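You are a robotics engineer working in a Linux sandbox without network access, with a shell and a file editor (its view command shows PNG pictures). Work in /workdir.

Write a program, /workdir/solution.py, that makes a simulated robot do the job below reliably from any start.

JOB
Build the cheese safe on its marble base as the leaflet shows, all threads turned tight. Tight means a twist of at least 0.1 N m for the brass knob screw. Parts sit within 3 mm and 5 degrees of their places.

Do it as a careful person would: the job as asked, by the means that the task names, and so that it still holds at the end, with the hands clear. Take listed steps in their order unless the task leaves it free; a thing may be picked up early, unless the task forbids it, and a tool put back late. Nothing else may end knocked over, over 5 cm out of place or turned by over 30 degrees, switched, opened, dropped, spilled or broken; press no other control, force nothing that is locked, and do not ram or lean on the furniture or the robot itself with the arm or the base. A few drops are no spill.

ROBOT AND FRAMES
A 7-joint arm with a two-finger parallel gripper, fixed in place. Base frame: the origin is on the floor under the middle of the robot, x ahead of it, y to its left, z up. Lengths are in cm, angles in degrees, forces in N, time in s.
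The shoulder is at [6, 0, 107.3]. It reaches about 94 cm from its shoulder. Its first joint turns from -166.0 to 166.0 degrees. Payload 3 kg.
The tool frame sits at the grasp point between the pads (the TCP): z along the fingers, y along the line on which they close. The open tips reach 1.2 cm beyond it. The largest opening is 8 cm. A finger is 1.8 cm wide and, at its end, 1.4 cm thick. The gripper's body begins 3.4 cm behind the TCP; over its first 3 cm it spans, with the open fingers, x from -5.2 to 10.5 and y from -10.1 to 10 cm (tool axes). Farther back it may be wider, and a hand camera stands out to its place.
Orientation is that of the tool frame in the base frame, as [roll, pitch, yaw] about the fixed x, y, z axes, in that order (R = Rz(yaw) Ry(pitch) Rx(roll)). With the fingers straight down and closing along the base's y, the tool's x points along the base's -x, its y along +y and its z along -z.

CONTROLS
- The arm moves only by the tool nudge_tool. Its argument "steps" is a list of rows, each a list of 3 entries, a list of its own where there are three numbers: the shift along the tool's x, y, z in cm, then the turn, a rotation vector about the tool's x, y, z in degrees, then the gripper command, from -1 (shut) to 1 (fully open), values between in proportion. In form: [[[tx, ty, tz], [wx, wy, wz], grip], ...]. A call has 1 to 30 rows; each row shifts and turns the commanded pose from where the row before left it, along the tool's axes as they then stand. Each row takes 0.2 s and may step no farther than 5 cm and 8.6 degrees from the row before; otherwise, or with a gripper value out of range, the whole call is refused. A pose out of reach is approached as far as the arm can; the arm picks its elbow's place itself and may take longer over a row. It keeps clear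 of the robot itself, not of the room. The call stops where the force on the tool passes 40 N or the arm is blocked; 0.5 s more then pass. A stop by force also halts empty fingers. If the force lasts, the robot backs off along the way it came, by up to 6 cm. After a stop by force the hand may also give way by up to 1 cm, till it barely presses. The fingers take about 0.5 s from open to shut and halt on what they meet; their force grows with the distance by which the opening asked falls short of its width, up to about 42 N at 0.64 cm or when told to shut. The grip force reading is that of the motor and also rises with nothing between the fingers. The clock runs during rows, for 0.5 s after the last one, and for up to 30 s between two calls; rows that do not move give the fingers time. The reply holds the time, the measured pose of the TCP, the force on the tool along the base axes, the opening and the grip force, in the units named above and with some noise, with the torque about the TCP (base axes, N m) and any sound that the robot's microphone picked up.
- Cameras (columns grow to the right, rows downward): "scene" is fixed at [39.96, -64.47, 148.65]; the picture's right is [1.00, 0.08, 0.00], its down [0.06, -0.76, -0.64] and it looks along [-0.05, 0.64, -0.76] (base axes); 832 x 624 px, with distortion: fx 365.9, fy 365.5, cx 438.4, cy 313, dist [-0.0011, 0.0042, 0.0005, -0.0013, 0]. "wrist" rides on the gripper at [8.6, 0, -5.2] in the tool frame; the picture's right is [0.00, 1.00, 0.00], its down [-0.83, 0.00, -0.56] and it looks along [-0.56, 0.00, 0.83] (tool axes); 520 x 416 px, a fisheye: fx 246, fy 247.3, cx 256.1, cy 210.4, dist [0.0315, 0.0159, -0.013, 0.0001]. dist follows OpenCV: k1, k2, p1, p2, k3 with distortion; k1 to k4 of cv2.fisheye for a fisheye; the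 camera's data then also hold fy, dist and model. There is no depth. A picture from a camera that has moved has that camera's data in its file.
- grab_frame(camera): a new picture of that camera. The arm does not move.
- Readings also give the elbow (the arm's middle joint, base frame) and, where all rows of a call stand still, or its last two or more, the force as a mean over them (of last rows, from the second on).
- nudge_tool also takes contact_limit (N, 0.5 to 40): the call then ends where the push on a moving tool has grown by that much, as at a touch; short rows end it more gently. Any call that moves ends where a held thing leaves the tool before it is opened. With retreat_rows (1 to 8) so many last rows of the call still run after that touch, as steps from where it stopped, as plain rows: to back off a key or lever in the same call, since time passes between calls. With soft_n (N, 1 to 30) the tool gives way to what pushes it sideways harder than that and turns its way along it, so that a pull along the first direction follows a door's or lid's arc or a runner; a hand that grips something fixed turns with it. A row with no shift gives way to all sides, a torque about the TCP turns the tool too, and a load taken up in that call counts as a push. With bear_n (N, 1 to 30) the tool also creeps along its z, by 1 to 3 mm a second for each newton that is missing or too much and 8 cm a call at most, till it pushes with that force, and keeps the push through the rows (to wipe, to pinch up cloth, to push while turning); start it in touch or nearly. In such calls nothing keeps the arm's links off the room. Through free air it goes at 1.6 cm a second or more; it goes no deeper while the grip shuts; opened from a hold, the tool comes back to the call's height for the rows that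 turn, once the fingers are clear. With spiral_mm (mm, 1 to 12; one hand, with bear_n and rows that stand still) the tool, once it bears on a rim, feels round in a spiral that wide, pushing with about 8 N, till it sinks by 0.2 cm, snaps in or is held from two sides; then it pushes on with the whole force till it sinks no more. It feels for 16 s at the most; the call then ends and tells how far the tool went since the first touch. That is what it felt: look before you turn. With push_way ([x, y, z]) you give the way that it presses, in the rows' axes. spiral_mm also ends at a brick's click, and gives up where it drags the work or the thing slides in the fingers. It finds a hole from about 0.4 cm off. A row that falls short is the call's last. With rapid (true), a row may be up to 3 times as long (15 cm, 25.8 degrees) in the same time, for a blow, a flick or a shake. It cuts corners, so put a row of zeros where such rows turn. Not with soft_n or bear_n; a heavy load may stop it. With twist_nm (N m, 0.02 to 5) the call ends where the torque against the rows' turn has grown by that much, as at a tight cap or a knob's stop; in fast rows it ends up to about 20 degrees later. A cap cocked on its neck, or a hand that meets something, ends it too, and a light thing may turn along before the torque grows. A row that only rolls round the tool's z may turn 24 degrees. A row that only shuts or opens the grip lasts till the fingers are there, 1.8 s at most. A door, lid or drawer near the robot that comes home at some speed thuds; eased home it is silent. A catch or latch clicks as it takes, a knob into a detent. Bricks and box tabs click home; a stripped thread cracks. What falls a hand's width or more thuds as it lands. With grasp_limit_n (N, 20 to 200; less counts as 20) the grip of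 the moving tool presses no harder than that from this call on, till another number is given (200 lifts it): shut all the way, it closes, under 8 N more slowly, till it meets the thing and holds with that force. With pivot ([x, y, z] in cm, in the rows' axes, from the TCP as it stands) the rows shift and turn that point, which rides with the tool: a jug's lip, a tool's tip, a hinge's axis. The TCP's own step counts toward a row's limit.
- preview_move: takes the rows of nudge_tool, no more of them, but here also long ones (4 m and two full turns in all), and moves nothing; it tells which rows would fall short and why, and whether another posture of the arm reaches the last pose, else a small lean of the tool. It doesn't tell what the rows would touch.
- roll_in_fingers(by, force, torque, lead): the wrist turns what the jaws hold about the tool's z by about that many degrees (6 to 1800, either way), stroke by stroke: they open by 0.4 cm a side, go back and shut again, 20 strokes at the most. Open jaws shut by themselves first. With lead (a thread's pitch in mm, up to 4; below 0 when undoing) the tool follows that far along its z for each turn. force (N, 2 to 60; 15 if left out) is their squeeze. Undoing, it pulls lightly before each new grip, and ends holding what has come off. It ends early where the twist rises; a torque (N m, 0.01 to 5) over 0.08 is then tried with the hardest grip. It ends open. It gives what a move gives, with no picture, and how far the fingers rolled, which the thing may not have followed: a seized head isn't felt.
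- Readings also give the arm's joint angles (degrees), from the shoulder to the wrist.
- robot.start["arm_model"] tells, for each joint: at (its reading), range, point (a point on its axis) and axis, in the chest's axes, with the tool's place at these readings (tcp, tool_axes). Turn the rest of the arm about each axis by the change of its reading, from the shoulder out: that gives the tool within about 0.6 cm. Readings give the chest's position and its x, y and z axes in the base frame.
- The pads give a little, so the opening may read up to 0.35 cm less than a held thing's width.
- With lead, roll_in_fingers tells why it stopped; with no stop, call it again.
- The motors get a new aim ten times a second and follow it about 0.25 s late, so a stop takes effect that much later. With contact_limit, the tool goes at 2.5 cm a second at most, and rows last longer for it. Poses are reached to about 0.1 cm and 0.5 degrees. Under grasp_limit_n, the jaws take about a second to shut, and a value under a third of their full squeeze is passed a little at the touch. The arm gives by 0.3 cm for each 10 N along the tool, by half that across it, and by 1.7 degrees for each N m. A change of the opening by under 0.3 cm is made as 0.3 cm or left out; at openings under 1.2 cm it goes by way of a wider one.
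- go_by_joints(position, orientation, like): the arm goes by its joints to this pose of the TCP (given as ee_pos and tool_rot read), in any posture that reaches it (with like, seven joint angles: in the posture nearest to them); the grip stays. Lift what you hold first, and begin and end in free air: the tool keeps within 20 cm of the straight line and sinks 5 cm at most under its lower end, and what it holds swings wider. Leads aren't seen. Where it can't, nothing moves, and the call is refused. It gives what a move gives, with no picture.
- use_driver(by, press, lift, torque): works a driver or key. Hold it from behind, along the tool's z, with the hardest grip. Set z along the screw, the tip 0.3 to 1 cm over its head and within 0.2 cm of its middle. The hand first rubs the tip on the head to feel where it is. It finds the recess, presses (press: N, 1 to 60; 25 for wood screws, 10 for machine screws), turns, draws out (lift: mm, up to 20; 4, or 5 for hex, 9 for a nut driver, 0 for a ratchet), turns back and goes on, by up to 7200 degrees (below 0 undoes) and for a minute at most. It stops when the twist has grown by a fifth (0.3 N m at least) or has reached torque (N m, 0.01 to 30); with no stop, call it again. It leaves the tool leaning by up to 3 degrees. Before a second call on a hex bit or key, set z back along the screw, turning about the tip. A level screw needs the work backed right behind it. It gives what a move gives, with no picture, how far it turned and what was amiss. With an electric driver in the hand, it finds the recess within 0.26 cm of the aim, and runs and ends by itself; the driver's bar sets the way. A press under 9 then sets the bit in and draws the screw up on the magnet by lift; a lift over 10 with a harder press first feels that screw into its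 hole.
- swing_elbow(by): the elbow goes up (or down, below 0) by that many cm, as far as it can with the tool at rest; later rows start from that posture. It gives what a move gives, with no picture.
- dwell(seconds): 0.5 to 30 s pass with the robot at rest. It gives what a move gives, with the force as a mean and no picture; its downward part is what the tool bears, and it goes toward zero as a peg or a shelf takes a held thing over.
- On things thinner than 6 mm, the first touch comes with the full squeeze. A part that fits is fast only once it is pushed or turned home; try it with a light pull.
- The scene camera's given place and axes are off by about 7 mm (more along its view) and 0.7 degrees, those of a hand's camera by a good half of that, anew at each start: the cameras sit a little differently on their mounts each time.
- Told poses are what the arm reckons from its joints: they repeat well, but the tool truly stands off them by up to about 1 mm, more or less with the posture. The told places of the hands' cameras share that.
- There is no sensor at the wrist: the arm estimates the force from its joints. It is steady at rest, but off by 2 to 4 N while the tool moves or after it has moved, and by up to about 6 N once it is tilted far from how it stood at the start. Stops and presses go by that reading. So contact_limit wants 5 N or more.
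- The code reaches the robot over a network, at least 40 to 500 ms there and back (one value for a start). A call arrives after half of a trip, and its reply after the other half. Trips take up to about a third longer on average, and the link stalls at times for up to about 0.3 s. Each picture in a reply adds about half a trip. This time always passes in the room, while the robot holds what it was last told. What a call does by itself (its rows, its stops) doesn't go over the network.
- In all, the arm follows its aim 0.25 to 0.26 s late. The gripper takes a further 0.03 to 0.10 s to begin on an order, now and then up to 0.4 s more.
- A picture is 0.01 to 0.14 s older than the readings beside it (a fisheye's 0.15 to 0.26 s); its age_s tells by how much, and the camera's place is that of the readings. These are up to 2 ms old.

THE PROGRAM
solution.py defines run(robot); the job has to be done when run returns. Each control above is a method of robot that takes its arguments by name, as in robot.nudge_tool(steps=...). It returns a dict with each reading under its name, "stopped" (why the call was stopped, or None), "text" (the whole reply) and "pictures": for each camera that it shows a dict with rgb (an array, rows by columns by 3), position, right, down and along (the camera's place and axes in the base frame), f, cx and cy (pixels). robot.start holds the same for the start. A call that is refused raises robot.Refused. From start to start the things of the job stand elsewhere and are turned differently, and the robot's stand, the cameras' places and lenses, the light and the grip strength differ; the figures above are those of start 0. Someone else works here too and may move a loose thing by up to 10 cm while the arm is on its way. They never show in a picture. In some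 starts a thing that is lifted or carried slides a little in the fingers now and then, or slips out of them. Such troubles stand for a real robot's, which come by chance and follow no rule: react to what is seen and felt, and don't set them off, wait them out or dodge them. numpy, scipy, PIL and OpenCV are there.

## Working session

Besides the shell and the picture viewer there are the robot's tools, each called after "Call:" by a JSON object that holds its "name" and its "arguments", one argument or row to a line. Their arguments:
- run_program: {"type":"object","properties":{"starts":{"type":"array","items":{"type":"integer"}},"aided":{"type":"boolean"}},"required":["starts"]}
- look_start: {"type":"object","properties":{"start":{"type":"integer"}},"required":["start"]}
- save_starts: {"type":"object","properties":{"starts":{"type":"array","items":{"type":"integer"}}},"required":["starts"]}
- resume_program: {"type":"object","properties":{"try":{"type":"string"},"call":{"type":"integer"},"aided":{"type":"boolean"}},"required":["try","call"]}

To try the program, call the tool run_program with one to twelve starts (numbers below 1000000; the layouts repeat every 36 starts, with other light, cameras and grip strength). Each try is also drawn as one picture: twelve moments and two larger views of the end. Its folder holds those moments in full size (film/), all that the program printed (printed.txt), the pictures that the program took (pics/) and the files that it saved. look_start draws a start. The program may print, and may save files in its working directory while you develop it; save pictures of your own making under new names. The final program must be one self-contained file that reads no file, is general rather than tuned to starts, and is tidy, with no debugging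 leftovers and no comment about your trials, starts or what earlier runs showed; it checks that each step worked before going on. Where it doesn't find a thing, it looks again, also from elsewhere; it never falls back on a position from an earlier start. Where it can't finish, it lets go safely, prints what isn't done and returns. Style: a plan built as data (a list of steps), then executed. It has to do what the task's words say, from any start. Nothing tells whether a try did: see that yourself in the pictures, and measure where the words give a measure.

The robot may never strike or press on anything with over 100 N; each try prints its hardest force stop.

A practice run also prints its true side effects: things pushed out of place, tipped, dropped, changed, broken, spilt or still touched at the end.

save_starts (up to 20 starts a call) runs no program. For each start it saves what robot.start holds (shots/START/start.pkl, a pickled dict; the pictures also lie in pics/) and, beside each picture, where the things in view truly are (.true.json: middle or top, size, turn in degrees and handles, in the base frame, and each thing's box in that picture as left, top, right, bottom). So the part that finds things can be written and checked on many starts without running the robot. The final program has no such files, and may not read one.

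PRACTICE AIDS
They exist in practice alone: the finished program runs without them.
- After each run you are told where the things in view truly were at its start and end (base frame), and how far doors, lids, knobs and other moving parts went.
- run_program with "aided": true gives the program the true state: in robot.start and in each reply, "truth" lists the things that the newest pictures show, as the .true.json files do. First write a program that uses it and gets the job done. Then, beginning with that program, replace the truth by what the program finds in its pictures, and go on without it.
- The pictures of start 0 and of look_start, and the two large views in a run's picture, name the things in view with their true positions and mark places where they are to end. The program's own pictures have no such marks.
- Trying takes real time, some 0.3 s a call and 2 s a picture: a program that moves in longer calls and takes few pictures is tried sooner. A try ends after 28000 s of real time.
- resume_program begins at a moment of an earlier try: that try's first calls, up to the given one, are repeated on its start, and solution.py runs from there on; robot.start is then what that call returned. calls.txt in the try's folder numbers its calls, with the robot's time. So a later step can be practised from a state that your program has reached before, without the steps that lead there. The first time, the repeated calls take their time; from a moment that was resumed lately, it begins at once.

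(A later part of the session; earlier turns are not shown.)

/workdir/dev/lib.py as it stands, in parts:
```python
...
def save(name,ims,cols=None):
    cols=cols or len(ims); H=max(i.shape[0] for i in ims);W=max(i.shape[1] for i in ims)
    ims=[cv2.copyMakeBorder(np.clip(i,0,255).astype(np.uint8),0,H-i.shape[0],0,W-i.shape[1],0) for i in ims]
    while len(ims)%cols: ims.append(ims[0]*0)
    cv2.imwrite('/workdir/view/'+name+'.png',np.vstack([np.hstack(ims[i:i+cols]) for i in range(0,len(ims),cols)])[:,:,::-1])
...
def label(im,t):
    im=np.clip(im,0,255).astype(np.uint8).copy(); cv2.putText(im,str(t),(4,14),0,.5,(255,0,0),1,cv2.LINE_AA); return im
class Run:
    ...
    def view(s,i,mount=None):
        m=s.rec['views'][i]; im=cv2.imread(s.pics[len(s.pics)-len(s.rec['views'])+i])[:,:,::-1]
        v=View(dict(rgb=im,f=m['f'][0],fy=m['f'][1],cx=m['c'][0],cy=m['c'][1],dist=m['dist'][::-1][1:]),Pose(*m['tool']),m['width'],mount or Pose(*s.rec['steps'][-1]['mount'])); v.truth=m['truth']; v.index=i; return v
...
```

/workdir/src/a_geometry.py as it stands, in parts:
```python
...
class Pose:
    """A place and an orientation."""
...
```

View /workdir/runs/057_start27/film.png

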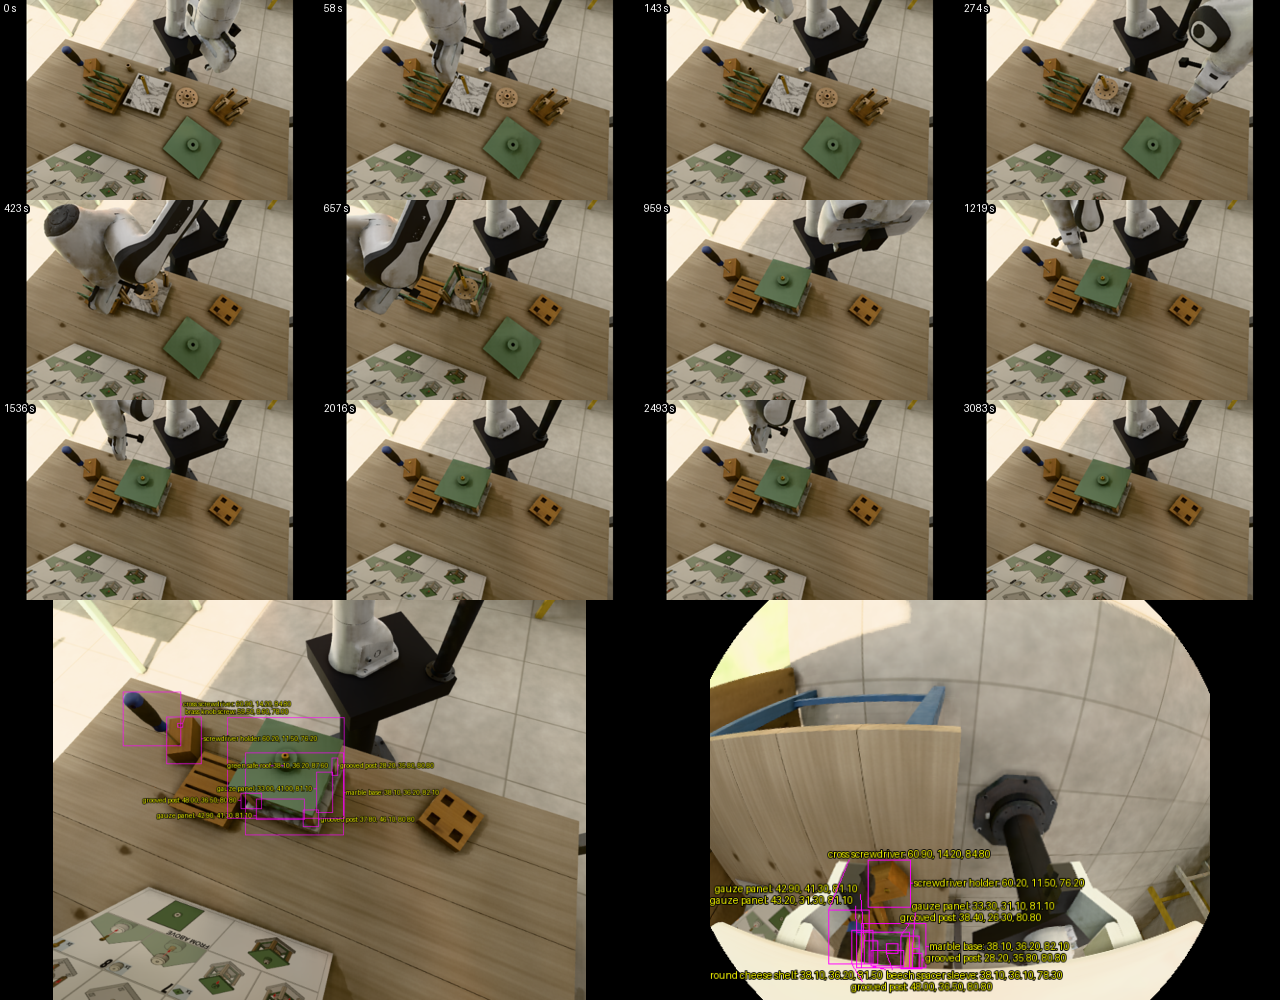

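```bash
cd /workdir; awk '/STEP slide in panel 4/{p=1} p' runs/057_start31/trace.txt | grep -v "^   view" | cut -c1-150 | sed -n '12,26p'; awk '/STEP slide in panel 4/{p=1} p' runs/057_start31/trace.txt | grep "^stuck" | head -14 | cut -c12- | tr '\n' ';'; cat > /tmp/t.py <<'E'
exec(open('/workdir/dev/lib.py').read())
R=Run('057_start31'); st=[s for s in R.rec['steps'] if s['name']=='slide in panel 4'][0]
for k,p,c in st['things']:
    if k in('post',): P=Pose(*p); print(k,P(12*Z).round(2),round(P.yaw,1))
idx=[i for i,v in enumerate(R.rec['views']) if v['call']>st['call']]
print(idx[:12],[R.rec['views'][i]['call'] for i in idx[:12]])
print([(t['name'][:8],t['centre'],t['yaw'],t['tilt']) for t in R.rec['views'][idx[4]]['truth'] if t['name'] in('grooved post','gauze panel','marble base')])
save('t',[label(R.view(i).image,i) for i in (idx[2],idx[3],idx[4],idx[18],idx[30],idx[-1])],3)
E
python3 /tmp/t.py
```

```text
  . 333 854.1 [68.51, 30.94, 84.65] [-179.8, 0.3, 128.3] [-0.83, -0.87, 0.48]  0.51 
width panel 0.51
  . 334 856.6 [68.5, 30.94, 87.29] [-179.8, 0.3, 128.3] [0.73, -1.7, -1.58]  0.51 
  . 335 863.5 [56.84, 46.31, 99.72] [179.6, 0.2, -67.7] [0.9, -0.9, 0.6]  0.49 
  . 336 865.8 [55.03, 47.97, 99.75] [179.8, 0.2, -47.2] [-0.2, -2.55, -1.64]  0.49 
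   fit 227  base [91] q0.72 n709 [ 0.03 -0.01  0.    0.    0.   -0.11] | [49.52 43.05 74.04] 39.65 T [ 0.02 -0.05  0.02] 90 tilt 0
   fit 228 held panel [91] q0.92 n77 [-0.05  0.01 -0.02  0.08  0.2  -0.15] | [55.02 47.86 89.93] -47.36 T [-0.06 -0.02  0.08] 180 tilt 0
  . 338 868.4 [55.14, 47.93, 99.76] [179.8, 0.2, -46.7] [-0.72, -2.26, 0.21]  0.49 
  . 339 870.9 [55.13, 47.88, 97.2] [179.8, 0.2, -46.7] [0.16, -0.87, 0.35]  0.49 
   fit 229 held panel [92] q0.94 n77 [-0.01  0.01  0.03  0.09  0.04  0.03] | [55.11 47.78 87.4 ] -46.84 T [-0.06 -0.01  0.05] -180 tilt 0
   fit 230  base [92] q0.73 n678 [-0.01 -0.01  0.01  0.    0.    0.05] | [49.51 43.05 74.05] 39.7 T [ 0.01 -0.05  0.03] 90 tilt 0
  . 341 872.8 [55.13, 47.86, 96.93] [-179.9, -0.3, -46.7] [-1.14, -1.11, 0.34]  0.49 
  . 342 874.9 [55.1, 47.97, 96.55] [179.9, -0.4, -46.7] [-2.2, -0.4, -0.5]  0.49 stopped in row 7: the force on the tool changed by as much as was ask
stuck panel [0. 0. 0.] [ 0.04 -0.01 -0.09]
  . 343 876.5 [55.07, 47.96, 97.12] [180.0, -0.4, -46.7] [-0.49, -1.55, -0.82]  0.49 
 [0. 0. 0.] [ 0.04 -0.01 -0.09]; [0. 0. 0.] [ 0.   -0.01  0.  ]; [0.  0.1 0. ] [0.01 0.18 0.08]; [ 0.  -0.1  0. ] [-0.04 -0.07 -0.04]; [0.1 0.  0. ] [ 0.12 -0.01 -0.12]; [-0.1  0.   0. ] [-0.05  0.12 -0.1 ]; [0.1 0.1 0. ] [ 0.15  0.2  -0.15]; [-0.1 -0.1  0. ] [-0.01 -0.03 -0.15]; [ 0.1 -0.1  0. ] [ 0.09 -0.03 -0.11]; [-0.1  0.1  0. ] [-0.07  0.16 -0.23]; [0.  0.2 0. ] [ 0.04  0.28 -0.01]; [ 0.  -0.2  0. ] [ 0.01 -0.17 -0.21]; [-0.2  0.   0. ] [-0.25  0.05 -0.11]; [0. 0. 0.] [ 0.08  0.12 -0.19];post [ 7.82 -6.75 12.83] 89.6
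post [-7.01  7.05 12.8 ] -90.1
post [ 7.01  6.99 12.81] 179.4
post [-7.02 -6.97 12.81] -0.9
[89, 90, 91, 92, 93, 94, 95, 96, 97, 98, 99, 100] [327, 329, 337, 340, 344, 348, 352, 356, 360, 364, 368, 372]
[('marble b', [49.5, 43.1, 82.1], -50.0, 0), ('grooved ', [39.6, 44.0, 80.8], -50.0, 0), ('grooved ', [50.4, 52.9, 80.8], -140.0, 0), ('grooved ', [48.5, 33.2, 80.8], 40.0, 0), ('grooved ', [59.3, 42.1, 80.8], 130.0, 0), ('gauze pa', [45.0, 48.4, 81.1], 40.0, 0), ('gauze pa', [44.1, 38.6, 81.1], 129.0, 0), ('gauze pa', [53.9, 37.6, 81.1], -140.0, 0), ('gauze pa', [55.2, 47.8, 92.2], 133.0, 1)]
```

View /workdir/view/t.png

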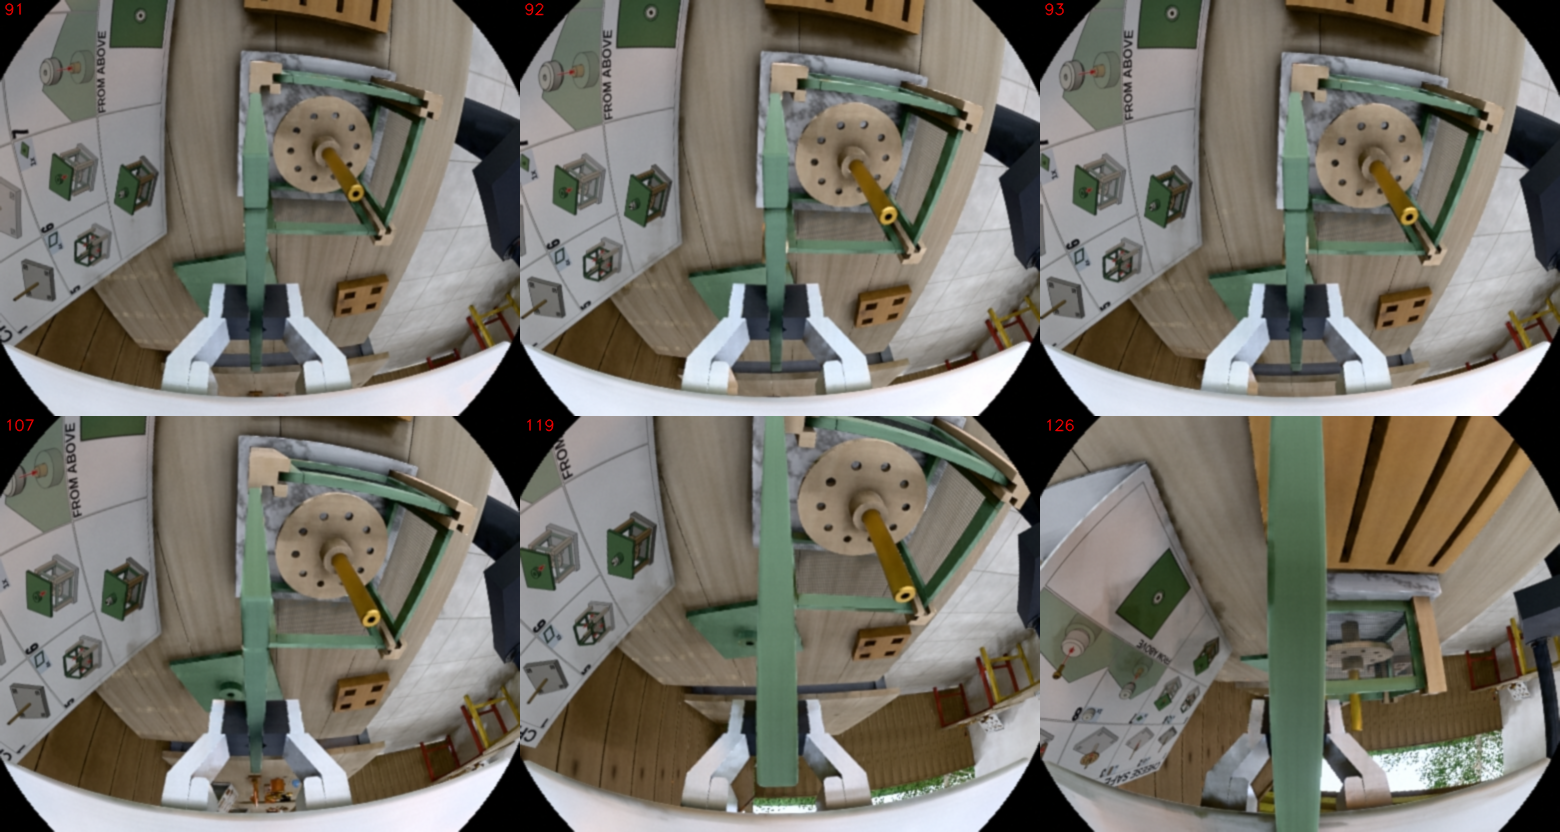

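```bash
cd /workdir && wc -l src/*.py dev/*.py && ls runs 2>/dev/null | tail -5; ls
```

```text
   107 src/a_geometry.py
   149 src/b_shapes.py
   145 src/c_parts.py
   233 src/d_vision.py
   186 src/e_search.py
   214 src/e_tracing.py
   264 src/f_arm.py
   439 src/g_bench.py
   775 src/h_hands.py
   256 src/i_job.py
    16 dev/build.py
     1 dev/cal.py
    81 dev/dbg.py
    22 dev/drops.py
    20 dev/drops2.py
    25 dev/e1.py
    12 dev/e10.py
    29 dev/e2.py
    26 dev/e3.py
    10 dev/e4.py
    24 dev/e5.py
     5 dev/e5lib.py
    21 dev/e6.py
    12 dev/e7.py
    22 dev/e8.py
    16 dev/e9.py
     7 dev/f1.py
    18 dev/force.py
    31 dev/geo.py
    24 dev/layouts.py
    95 dev/lib.py
    35 dev/m1.py
    10 dev/m2.py
    51 dev/m3.py
     7 dev/m4.py
    30 dev/m5.py
    10 dev/mont.py
    11 dev/plot.py
     2 dev/shots.py
     6 dev/sub.py
    26 dev/sum.py
    11 dev/sv.py
    21 dev/t_chart.py
    13 dev/t_find.py
    17 dev/t_find29.py
    54 dev/t_fuzz.py
    28 dev/t_groove.py
    12 dev/t_guess.py
     9 dev/t_hang.py
    27 dev/t_joint.py
    18 dev/t_knob.py
    38 dev/t_plan.py
    12 dev/t_rack.py
    15 dev/t_rack2.py
    26 dev/t_search.py
    23 dev/t_skew.py
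    35 dev/t_skew2.py
    18 dev/t_smoke.py
    18 dev/t_smoke2.py
    14 dev/t_table.py
    11 dev/tile.py
    11 dev/tr.py
     7 dev/truth.py
    58 dev/x1.py
    22 dev/x10.py
     9 dev/x11.py
    19 dev/x2.py
    42 dev/x3.py
    43 dev/x4.py
    39 dev/x5.py
    35 dev/x6.py
    20 dev/x7.py
    22 dev/x8.py
    12 dev/x9.py
    38 dev/xlib.py
  4270 total
057_start24
057_start26
057_start27
057_start30
057_start31
dev
pics
runs
shots
solution.py
src
src_v1
start0
view
```

```bash
cd /workdir && cat src/g_bench.py
```

```text
# ------------------------------------------------------------------------------------- bench

CRUISE = 24.7           # the empty hand's height over the table, clear of all but the leaflet
HEADROOM, SIDEROOM = 3.0, 2.5
SURVEY = ([(48, a, 108, -8) for a in (55, 75, 95)] + [(68, a, 106, -15) for a in range(85, -16, -20)]
          + [(48, a, 108, -8) for a in (-25, -5, 15, 35)])      # distance, azimuth, height, tilt
CONTENTS = {"stand": [("post", (x, y, SEAT)) for x, y in PITS],
            "rack": [("panel", (x, y, SEAT)) for x, y in SLOTS],
            "block": [("screw", (0, -3, 3.2)), ("driver", (0, 3, 0.5))]}
LOOSE_HOLDERS = ("stand", "rack")       # what they hold may lean
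LEANT_IN_PIT = grid(rx=(13, 0.5), ry=(13, 0.5))


class Thing:
    """Something on the table. One that is carried by another, or by the arm, is placed in that frame."""

    def __init__(self, kind, place=None, carrier=None):
        self.kind, self.shape, self.place, self.carrier = kind, SHAPES[kind], place, carrier
        self.lost = False       # its place is unknown
        self.fallen = False     # it may lie anyhow and on anything
        self.hemmed_in = False  # the hand could not get at it
        self.colours = None     # how common each colour is on it
        self.home = None        # its seat in the holder that it was taken from
        self.slid = np.zeros(3)     # how far the hand has slid it

    @property
    def pose(self):
        return self.carrier.pose @ self.place if self.carrier else self.place

    @pose.setter
    def pose(self, pose):
        self.place = self.carrier.pose.inverse() @ pose if self.carrier else pose

    @property
    def ground(self):
        """What stands on the table for it: its holder, or itself."""
        return self.carrier if isinstance(self.carrier, Thing) else self

    def hand_to(self, carrier):
        pose, self.carrier = self.pose, carrier
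        self.pose = pose


class Bench:
    """What is known of the table, and the ways to move over it and to look at it."""

    def __init__(self, arm):
        self.arm, self.things = arm, []
        self.table_z = self.table_tint = self.table = None
        self.memory = {}        # for a part, views of where it could fall

    def all(self, kind):
        return [thing for thing in self.things if thing.kind == kind]

    def one(self, kind):
        return self.all(kind)[0]

    def load(self, carrier):
        return [thing for thing in self.things if thing.carrier is carrier]

    def roofed(self, thing):
        return any(part.kind == "roof" for part in self.load(thing))

    def standing(self, *exempt):
        """The things whose places are known, but for what the hand holds."""
        return [thing for thing in self.things
                if thing not in exempt and thing.carrier is not self.arm and not thing.lost]

    def surroundings(self, *exempt):
        """All standing things as one shape."""
        shape = Shape()
        for thing in self.standing(*exempt):
            shape.include(thing.shape, thing.pose)
        return shape

    def items(self, *exempt):
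        return [(thing.shape, thing.pose) for thing in self.standing(*exempt)]

    def scene(self, *exempt):
        """The table and what stands on it, as (shape, pose)."""
        return [(TABLE, self.table)] + self.items(*exempt)

    def from_edge(self, point):
        """How far inside the table's outline a point lies."""
        return (TABLE_HALF - np.abs(self.table.inverse()(point)[:2])).min()

    def table_gap(self, points):
        return -TABLE.depths(self.table.inverse()(points)).max()

    def free_spots(self, part):
        """Places on the table with room around them, the handiest first."""
        spots = spots_in_reach(50, self.table_z)
        rooms = cKDTree(self.surroundings(part).cloud[:, :2]).query(spots[:, :2])[0]
        merits = np.array([min(room, 12, 1.5 * self.from_edge(spot)) - 0.04 * norm(spot - part.pose.p)
                           - 0.5 * max(0.0, norm(spot - SHOULDER) - 80) for spot, room in zip(spots, rooms)])
        merits[rooms < np.abs(part.shape.cloud[:, :2]).max() * 1.42 + 1] = -99
        for _ in range(5):
            spot = spots[merits.argmax()]
            merits[np.linalg.norm(spots - spot, axis=1) < 7] -= 50
            yield spot

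    # Moving

    def way_to(self, goal, low):
        """Stations that lead over everything to above the goal.

        A held part is carried low, to keep a fall short. The empty hand cruises, or if low keeps the goal's height.
        """
        arm, shares = self.arm, np.linspace(0, 1, 40)[:, None]
        relief = Relief(self.items(), self.table_z).widened(SIDEROOM)
        start, end = arm.stations_to(goal)
        line = start + shares * (end - start)
        least = np.maximum(line[:, 2], self.table_z + CRUISE)
        if self.load(arm) or low:
            least = np.r_[np.full(len(line) - 1, low * end[2]), end[2]]
        body = np.vstack([hand_cloud(arm.width)] + [held.place(held.shape.cloud) for held in self.load(arm)])
        bodies = np.array([body @ pose_at(station).R.T for station in line])
        across = unit(np.cross(Z, end[:3] - start[:3]))

        def bent(first, second):
            way = line.copy()
            way[:, :3] += 3 * shares * (1 - shares) * ((1 - shares) * first + shares * second) * across
            needed = way[:, 2] + HEADROOM - relief.gap(bodies + way[:, None, :3])
            way[:, 2] = ndimage.grey_closing(np.maximum(needed, least), 5)
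            return way

        def risk(way):
            falls = way[:, 2] + bodies[..., 2].min(1) - self.table_z
            exposure = 1 + 0.25 * falls + 2 * (relief.at(way) > self.table_z + 0.5) + [
                0.7 * max(0.0, 8 - self.from_edge(p)) + max(0.0, norm(p - SHOULDER) - 82) for p in way[:, :3]]
            return np.linalg.norm(np.diff(way[:, :3], axis=0, prepend=[start[:3]]), axis=1) @ exposure

        bends = product(range(-24, 25, 12), repeat=2)
        way = min((bent(*bend) for bend in bends), key=risk) if self.load(arm) else bent(0, 0)
        tall = self.surroundings().cloud
        tall = tall[tall[:, 2] > self.table_z + 10]
        for station in way:
            station[2] += next((extra for extra in range(0, 12, 2) if clearance(
                within_reach(pose_at(station).raised(extra)), arm.width, tall) > 1.5), 12)
        stairs = np.repeat(way, 2, axis=0)
        stairs[1:-1, 2] = np.repeat(np.maximum(way[1:, 2], way[:-1, 2]), 2)
        return [start, *stairs]

    def fly(self, goal, low=False):
        """Goes over everything to above the goal, as near as the arm reaches at that height."""
        arm, loaded = self.arm, bool(self.load(self.arm))
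        spare = min(1.2, max(0.3, min(spare_reach(arm.aim), spare_reach(goal))))
        path = [within_reach(pose, spare) for pose in through(self.way_to(goal, low), 2 if loaded else 3.5)]
        arm.go(path)
        arm.raise_elbow()
        if arm.aim.gap(path[-1])[0] > 0.3 or arm.aim.gap(path[-1])[1] > 1:
            arm.move(path[-1])

    def look_from(self, tool, low=False):
        self.fly(tool, low)
        return self.arm.picture()

    # Measuring

    def outline_of(self, thing):
        """The shape of a thing with all that sits in it."""
        shape = Shape().include(thing.shape, Pose())
        for part in self.load(thing):
            shape.include(part.shape, part.place)
        if thing.kind in LOOSE_HOLDERS:
            shape.rows = thing.shape.rows
        if self.roofed(thing):
            shape.rows = shape.rows[shape.rows[:, 2] > ROOF_SEAT + 1]
            shape.walls = [(z[z > KNOB_SEAT], radius[z > KNOB_SEAT], slope[z > KNOB_SEAT], *rest)
                           for z, radius, slope, *rest in shape.walls]
        return shape

    def blockers(self, thing, tool, near):
        """What may hide a thing near a point from the camera."""
        return [(other.shape, tool @ other.place if other.carrier is self.arm else other.pose)
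                for other in self.things if thing not in (other, other.carrier) and not other.lost
                and (other.carrier is self.arm or norm(other.pose.p - near) < 35)]

    def fit(self, thing, views, spread, pose=None, **options):
        """Fits a thing, with all that sits in it, to the pictures."""
        shape, pose = self.outline_of(thing), pose or thing.pose
        for view in views:
            view.blockers = self.blockers(thing, view.tool, pose.p)
        fit = fit_pose(views, shape, pose, spread, **options)
        dbg_fit(thing.kind, views, shape, pose, fit)
        return fit

    def confirm(self, thing, view, doubt=0.3):
        """Whether a thing that stands on the table is about where it was; its place is refined if so."""
        if thing.fallen:
            view.blockers = self.blockers(thing, view.tool, thing.pose.p)
            fit = fit_fallen([view], thing.kind, thing.pose, doubt=0.15)
            return fit.quality > 0.3 or fit.count < 20 or thing.kind == "screw"     # too small to tell
        spin, least = 0 if thing.kind in SPINLESS else 3 * doubt, 0.72 if thing.kind in LOOSE_HOLDERS else 0.58
        fit = self.fit(thing, [view], (doubt, doubt, 0.04, 0, 0, spin), moves=SLID_ON_TABLE,
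                       enough=least + (0.16 if doubt > 0.25 else 0.02))
        if fit.quality < least or fit.count < 20:
            return False
        thing.pose = Pose.upright([*fit.pose.p[:2], self.table_z], fit.pose.yaw)
        return True

    def fit_lean(self, post, views):
        """Measures how a post leans in its pit or socket."""
        fit = self.fit(post, views, (0.08, 0.08, 0.03, 0.7, 0.7, 1), frame=post.pose.raised(0.7), moves=LEANT_IN_PIT,
                       enough=0.8)
        if fit.quality > 0.6:
            post.pose = fit.pose

    def mend_grooves(self, post, views):
        """Corrects which way an upright post's grooves are thought to face; tells whether that was needed."""
        for view in views:
            view.blockers = self.blockers(post, view.tool, post.pose.p)
        if post.pose.lean > 90:
            post.pose = turned_about_middle(post.shape, post.pose, UPSIDE_DOWN)
        yaw = turn_by_grooves(views, post.pose)
        dbg("grooves", yaw)
        post.pose = post.pose @ Pose(R=turn(yaw * Z))
        return yaw != 0

    # Finding

    def survey(self, turned=0.0):
        """Pictures of the whole table, from high up."""
        arm, views = self.arm, []
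        for distance, angle, height, tilt in SURVEY:
            angle += turned
            tool = Pose(around(distance, angle, height), pointing(angle, tilt))
            if self.table_z is None:
                start, end = arm.stations_to(tool)
                arm.go(through([start, np.r_[start[:2], end[2], start[3:]], end], 3.5))
            else:
                self.fly(tool)
            views.append(arm.picture())
        return views

    def chart(self, views, centre=None, half=None):
        low, high = ((-20, -65), (105, 105)) if centre is None else (centre[:2] - half, centre[:2] + half)
        for view in views:
            view.camera = view.tool @ self.arm.mount
            view.blockers = [(held.shape, view.tool @ held.place) for held in self.load(self.arm)]
        return Chart(views, self.table_tint, self.table_z, low, high)

    def find_table(self, chart):
        """Fits the table's outline to the views from over it, in which its sides are hidden."""
        def fit(pose):
            views = [view for view in chart.views if (np.abs(pose.inverse()(view.camera.p)[:2]) < TABLE_HALF).all()]
            return fit_pose(views, TABLE, pose, (1, 1, 0, 0, 0, 1), reaches=(9, 7, 5, 4, 3, 2, 1.5))

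        best = max(map(fit, chart.table_poses()), key=lambda fit: fit.support)
        dbg("table", best.quality, best.pose.p, best.pose.yaw)
        if best.quality < 0.5:
            raise Trouble("the table's edges were not found")
        self.table = best.pose

    def find(self, thing, chart, yaws=None, rough=False):
        """Looks for a thing in the chart and checks the likeliest places by their edges."""
        period, least, looks = LOOKS[thing.kind]
        if self.roofed(thing):
            looks = [(material, ROOF_SEAT + height, *rest) for material, height, *rest in LOOKS["roof"][2]]
        distances = np.linalg.norm(chart.places - SHOULDER[:2], axis=-1)
        allowed = (distances > 28) & (distances < 108)
        if self.table:
            allowed &= chart.within(self.table(TABLE.cloud))
        for other in self.standing(thing) if thing.lost else ():
            if other.carrier is None:
                allowed &= ~chart.within(other.pose(other.shape.cloud))
        spread = (0.5, 0.5, 1.5 * rough, 3 * (thing.kind == "leaflet"), 0, 3 * (thing.kind not in SPINLESS))
        reaches = (10, 8, 6, 4, 3, 2) if rough or thing.kind == "leaflet" else (4, 3, 2, 1.5)
        found = []
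        for score, pose in chart.candidates(looks, yaws or range(0, period or 1, 6), allowed, 3):
            if score > least and not (found and found[0][0] > score + 1):
                views = sorted(chart.views, key=lambda v: norm(v.camera.p - pose.p) - 99 * v.shows(pose.p[None])[0])
                fit = self.fit(thing, views[:1 if rough else 4], spread, pose, reaches=reaches,
                               moves=SLID_ON_TABLE, enough=0.74)
                if fit.quality > 0.55:
                    found.append((score + fit.quality, fit.pose))
        if found:
            thing.pose, thing.lost = max(found, key=by_first)[1], False
        dbg("find", thing.kind, [(round(float(f[0]), 2), f[1].p) for f in found])
        return bool(found)

    def discover(self, kind, chart, **options):
        """Adds a thing, with what it holds, if the chart shows it."""
        thing = Thing(kind, Pose())
        group = [thing] + [Thing(part, Pose(at), thing) for part, at in CONTENTS.get(kind, [])]
        thing.lost = True
        self.things += group
        if not self.find(thing, chart, range(-150, 30, 4) if kind == "leaflet" else None, **options):
            del self.things[-len(group):]
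        return not thing.lost

    def find_again(self, thing):
        """Looks for a thing that is no longer where it was: nearby first, then everywhere."""
        dbg("find again", thing.kind)
        if thing.fallen:
            return self.trace(thing)
        was, facing = thing.pose, azimuth(thing.pose.p)
        yaws = None if thing.kind in SPINLESS else list(was.yaw + np.arange(-45, 46, 5))
        views = [self.look_from(Pose(was.p + 32 * Z + 9 * toward(facing + side), pointing(facing + yaw, -8)))
                 for side, yaw in ((120, 0), (0, -20), (-120, 0))]
        if not (self.find(thing, self.chart(views, was.p, 28), yaws) or
                self.find(thing, self.chart(self.survey()), yaws)):
            raise Trouble(f"the {thing.kind} was not found again")

    # Tracing a fallen part

    def learn_colours(self, part, views):
        """Notes a part's colours, to know it again. Of beech, only the lit faces differ from the table."""
        scene, bins = self.scene(part) + [(FALLEN_SHAPES[part.kind], part.pose)], []
        for view in views:
            indices = render(view, scene, -0.08)[1]
            bins.append(colour_bins(view, indices == 0, blur_for(part.kind))[indices == len(scene) - 1])
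        bins = np.sort(np.concatenate(bins))
        part.colours = palette(bins[int(0.7 * len(bins)):] if part.kind in BEECH else bins, 1.5)

    def guesses(self, part, views, low, high, count, hunch=None):
        """How a part may lie in a box, as (colour score, edge fit) for the three likeliest spots and for a hunch."""
        shape, scene, found = FALLEN_SHAPES[part.kind], self.scene(part), []
        clues = Clues(views, scene, part)
        for score, ways in sorted(map(clues.settle, clues.spots(low, high, count)), key=lambda entry: -entry[0]):
            middle = ways[-1][0](shape.middle)
            if len(found) < 4 and all(norm(middle - fit.pose(shape.middle)) > 1.0 for _, fit in found):
                near = sorted(views, key=lambda view: norm(view.camera.p - middle))[:5]
                for view in near:
                    view.blockers = scene[1:]
                ways += [(hunch, False)] if hunch and not found else []
                fits = [clues.fit_lookalikes(near, *way) for way in ways]
                found.append((score, max(fits, key=clues.merit)))
                dbg("guess", part.kind, (score, found[-1][1].quality), found[-1][1].count, found[-1][1].pose(shape.middle), found[-1][1].pose.lean, tuple(fit.quality for fit in fits), tuple(round(fit.pose.lean) for fit in fits))
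        dbg_guess(self, part, views, low, high, count, hunch)
        return found

    def views_round(self, point, low=False):
        facing = azimuth(point)
        return [self.look_from(Pose(point - 3 * toward(facing + yaw), pointing(facing + yaw)), low)
                for yaw in ((-65, 45, 155) if low else (195, 120, 45, -30, -105))]

    def examine(self, part, far_views=()):
        """Looks closely at a fallen part from all round, from over its full length; tells whether it is there."""
        shape = FALLEN_SHAPES[part.kind]
        middle, size = part.pose(shape.middle), np.ptp(shape.cloud, axis=0).max()
        over = np.r_[middle[:2], part.pose(shape.cloud)[:, 2].min() + min(size, 13) + 4]
        views = self.views_round(over, low=True) + [view for view in far_views if not view.earlier]
        found = self.guesses(part, views, middle - size / 3 - 1, middle + size / 3 + 1, 2, part.pose)
        dbg_truth(part.kind)
        if part.kind == "screw":
            merit, fit = max(((score + fit.quality - 0.8, fit) for score, fit in found), key=by_first, default=(0, None))
        else:
            merit, fit = max(((fit.support, fit) for _, fit in found if fit.quality > 0.52), key=by_first, default=(0, None))
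        if merit <= 0:
            return False
        part.pose = fit.pose
        if part.kind == "post" and abs(part.pose.R[2, 2]) > 0.96:
            self.mend_grooves(part, views)
        for post in self.all("post"):
            if post.carrier and norm(post.pose.p - middle) < 14 and not self.roofed(post.carrier):
                self.fit_lean(post, views[:3])
        return True

    def memorise(self, part, points):
        """Takes pictures round some points, against which a tiny part will stand out if it falls there."""
        self.arm.grip(OPEN)
        self.memory[part] = [view for point in points for view in self.views_round(point)]
        for view in self.memory[part]:
            view.image[render(view, [(part.shape, part.pose)], 0.4)[1] == 0] = np.nan

    def look_again(self, earlier):
        view = self.look_from(earlier.tool)
        view.earlier = earlier
        return view

    def trace(self, part):
        """Finds a part however it lies: near where it was last known to be, or else anywhere on the table."""
        self.arm.grip(OPEN)
        fell = np.r_[part.pose.p[:2], self.table_z + 0.3]
        part.carrier, part.place, part.lost, part.fallen = None, Pose(fell), True, True
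        views = [self.look_again(view) for view in self.memory.get(part, [])] or self.views_round(fell)
        corners = self.table(TABLE.cloud)[:, :2]
        dbg("TRACE", part.kind, fell); dbg_truth(part.kind)

        def merit(score, fit):
            return score + (0 if part in self.memory else fit.quality - 0.005 * norm(fit.pose.p - fell))

        for wide in (False, True):
            low, high = (corners.min(0), corners.max(0)) if wide else (fell[:2] - 22, fell[:2] + 22)
            views += self.survey() if wide and part not in self.memory else []
            found = self.guesses(part, views, [*low, fell[2]], [*high, fell[2] + 19], 9)
            for score, fit in sorted(found, key=lambda entry: -merit(*entry)):
                if norm(fit.pose.p - SHOULDER) < 100 and (score > 0.2 or part not in self.memory):
                    part.place, part.lost = fit.pose, False
                    if self.examine(part, sorted(views, key=lambda view: norm(view.camera.p - fit.pose.p))[:3]):
                        return
                    part.place, part.lost = Pose(fell), True
        raise Trouble(f"the {part.kind} was not found again")

    # Calibrating

    def calibrate(self):
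        """Finds the camera's true mount and the hand's lean from views of the base, and the table's height by touch."""
        arm, base = self.arm, self.one("base")
        facing, start, views = azimuth(base.pose.p), base.pose, []
        for yaw, tilt, ahead in ((0, 20, -12), (-80, 0, 0), (0, -25, 6), (90, 0, 0), (170, 0, 0)):
            views.append(self.look_from(Pose(start.p + ahead * toward(facing + yaw), pointing(facing + yaw, tilt))))

        def placed(x, view):
            return start.varied([*x[6:9], 0, 0, x[9]]), skewed(view.tool, x[10:]) @ arm.told_mount.varied(x)

        def solve(x, doubt):
            sightings = [(view, base.shape, lambda x, view=view: placed(x, view)) for view in views]
            fit = fit_edges(sightings, [0.5] * 3 + [0.7] * 3 + [1, 1, doubt, 2, 0.2, 0.2], (4, 3, 2, 1.5, 1.5), x)
            dbg("calibration", fit.x, fit.quality, start.p)
            return fit, placed(fit.x, views[0])[0]

        marks = np.array([(x, y, SLAB) for x, y in CORNERS] + [ROD_TOP * Z])
        wide = grid(x=(2.4, 0.3), y=(2.4, 0.3), z=(2, 0.5), rz=(2, 2))
        seen = [view.project(self.fit(base, [view], (1, 1, 1, 1, 1, 2), moves=wide).pose(marks)) for view in views]

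        def misses(x):
            return np.concatenate([x] + [(view.project(placed(x, view)[0](marks), placed(x, view)[1]) - uv).ravel()
                                         for view, uv in zip(views, seen)])

        fit, pose = solve(least_squares(misses, np.zeros(12), loss="soft_l1").x, 1.5)
        if fit.quality < 0.75:
            return False
        arm.grip(0)
        on_rod = Pose(pose.p + (ROD_TOP + TIP) * Z, pointing(facing + 170))
        arm.creep(on_rod.raised(1.5))
        missed = arm.feel(on_rod.raised(-1.0), pace=0.1)
        touched = arm.pose.p[2] - ROD_TOP - TIP
        arm.move(arm.aim.raised(3))
        arm.grip(OPEN)
        if missed:
            return False
        start = pose.raised(touched - pose.p[2])
        fit, base.pose = solve(np.r_[fit.x[:6], np.zeros(4), fit.x[10:]], 0.03)
        self.table_z, arm.mount, arm.skew = base.pose.p[2], arm.told_mount.varied(fit.x), fit.x[10:]
        arm.aim = skewed(arm.aim, arm.skew)
        return True
```

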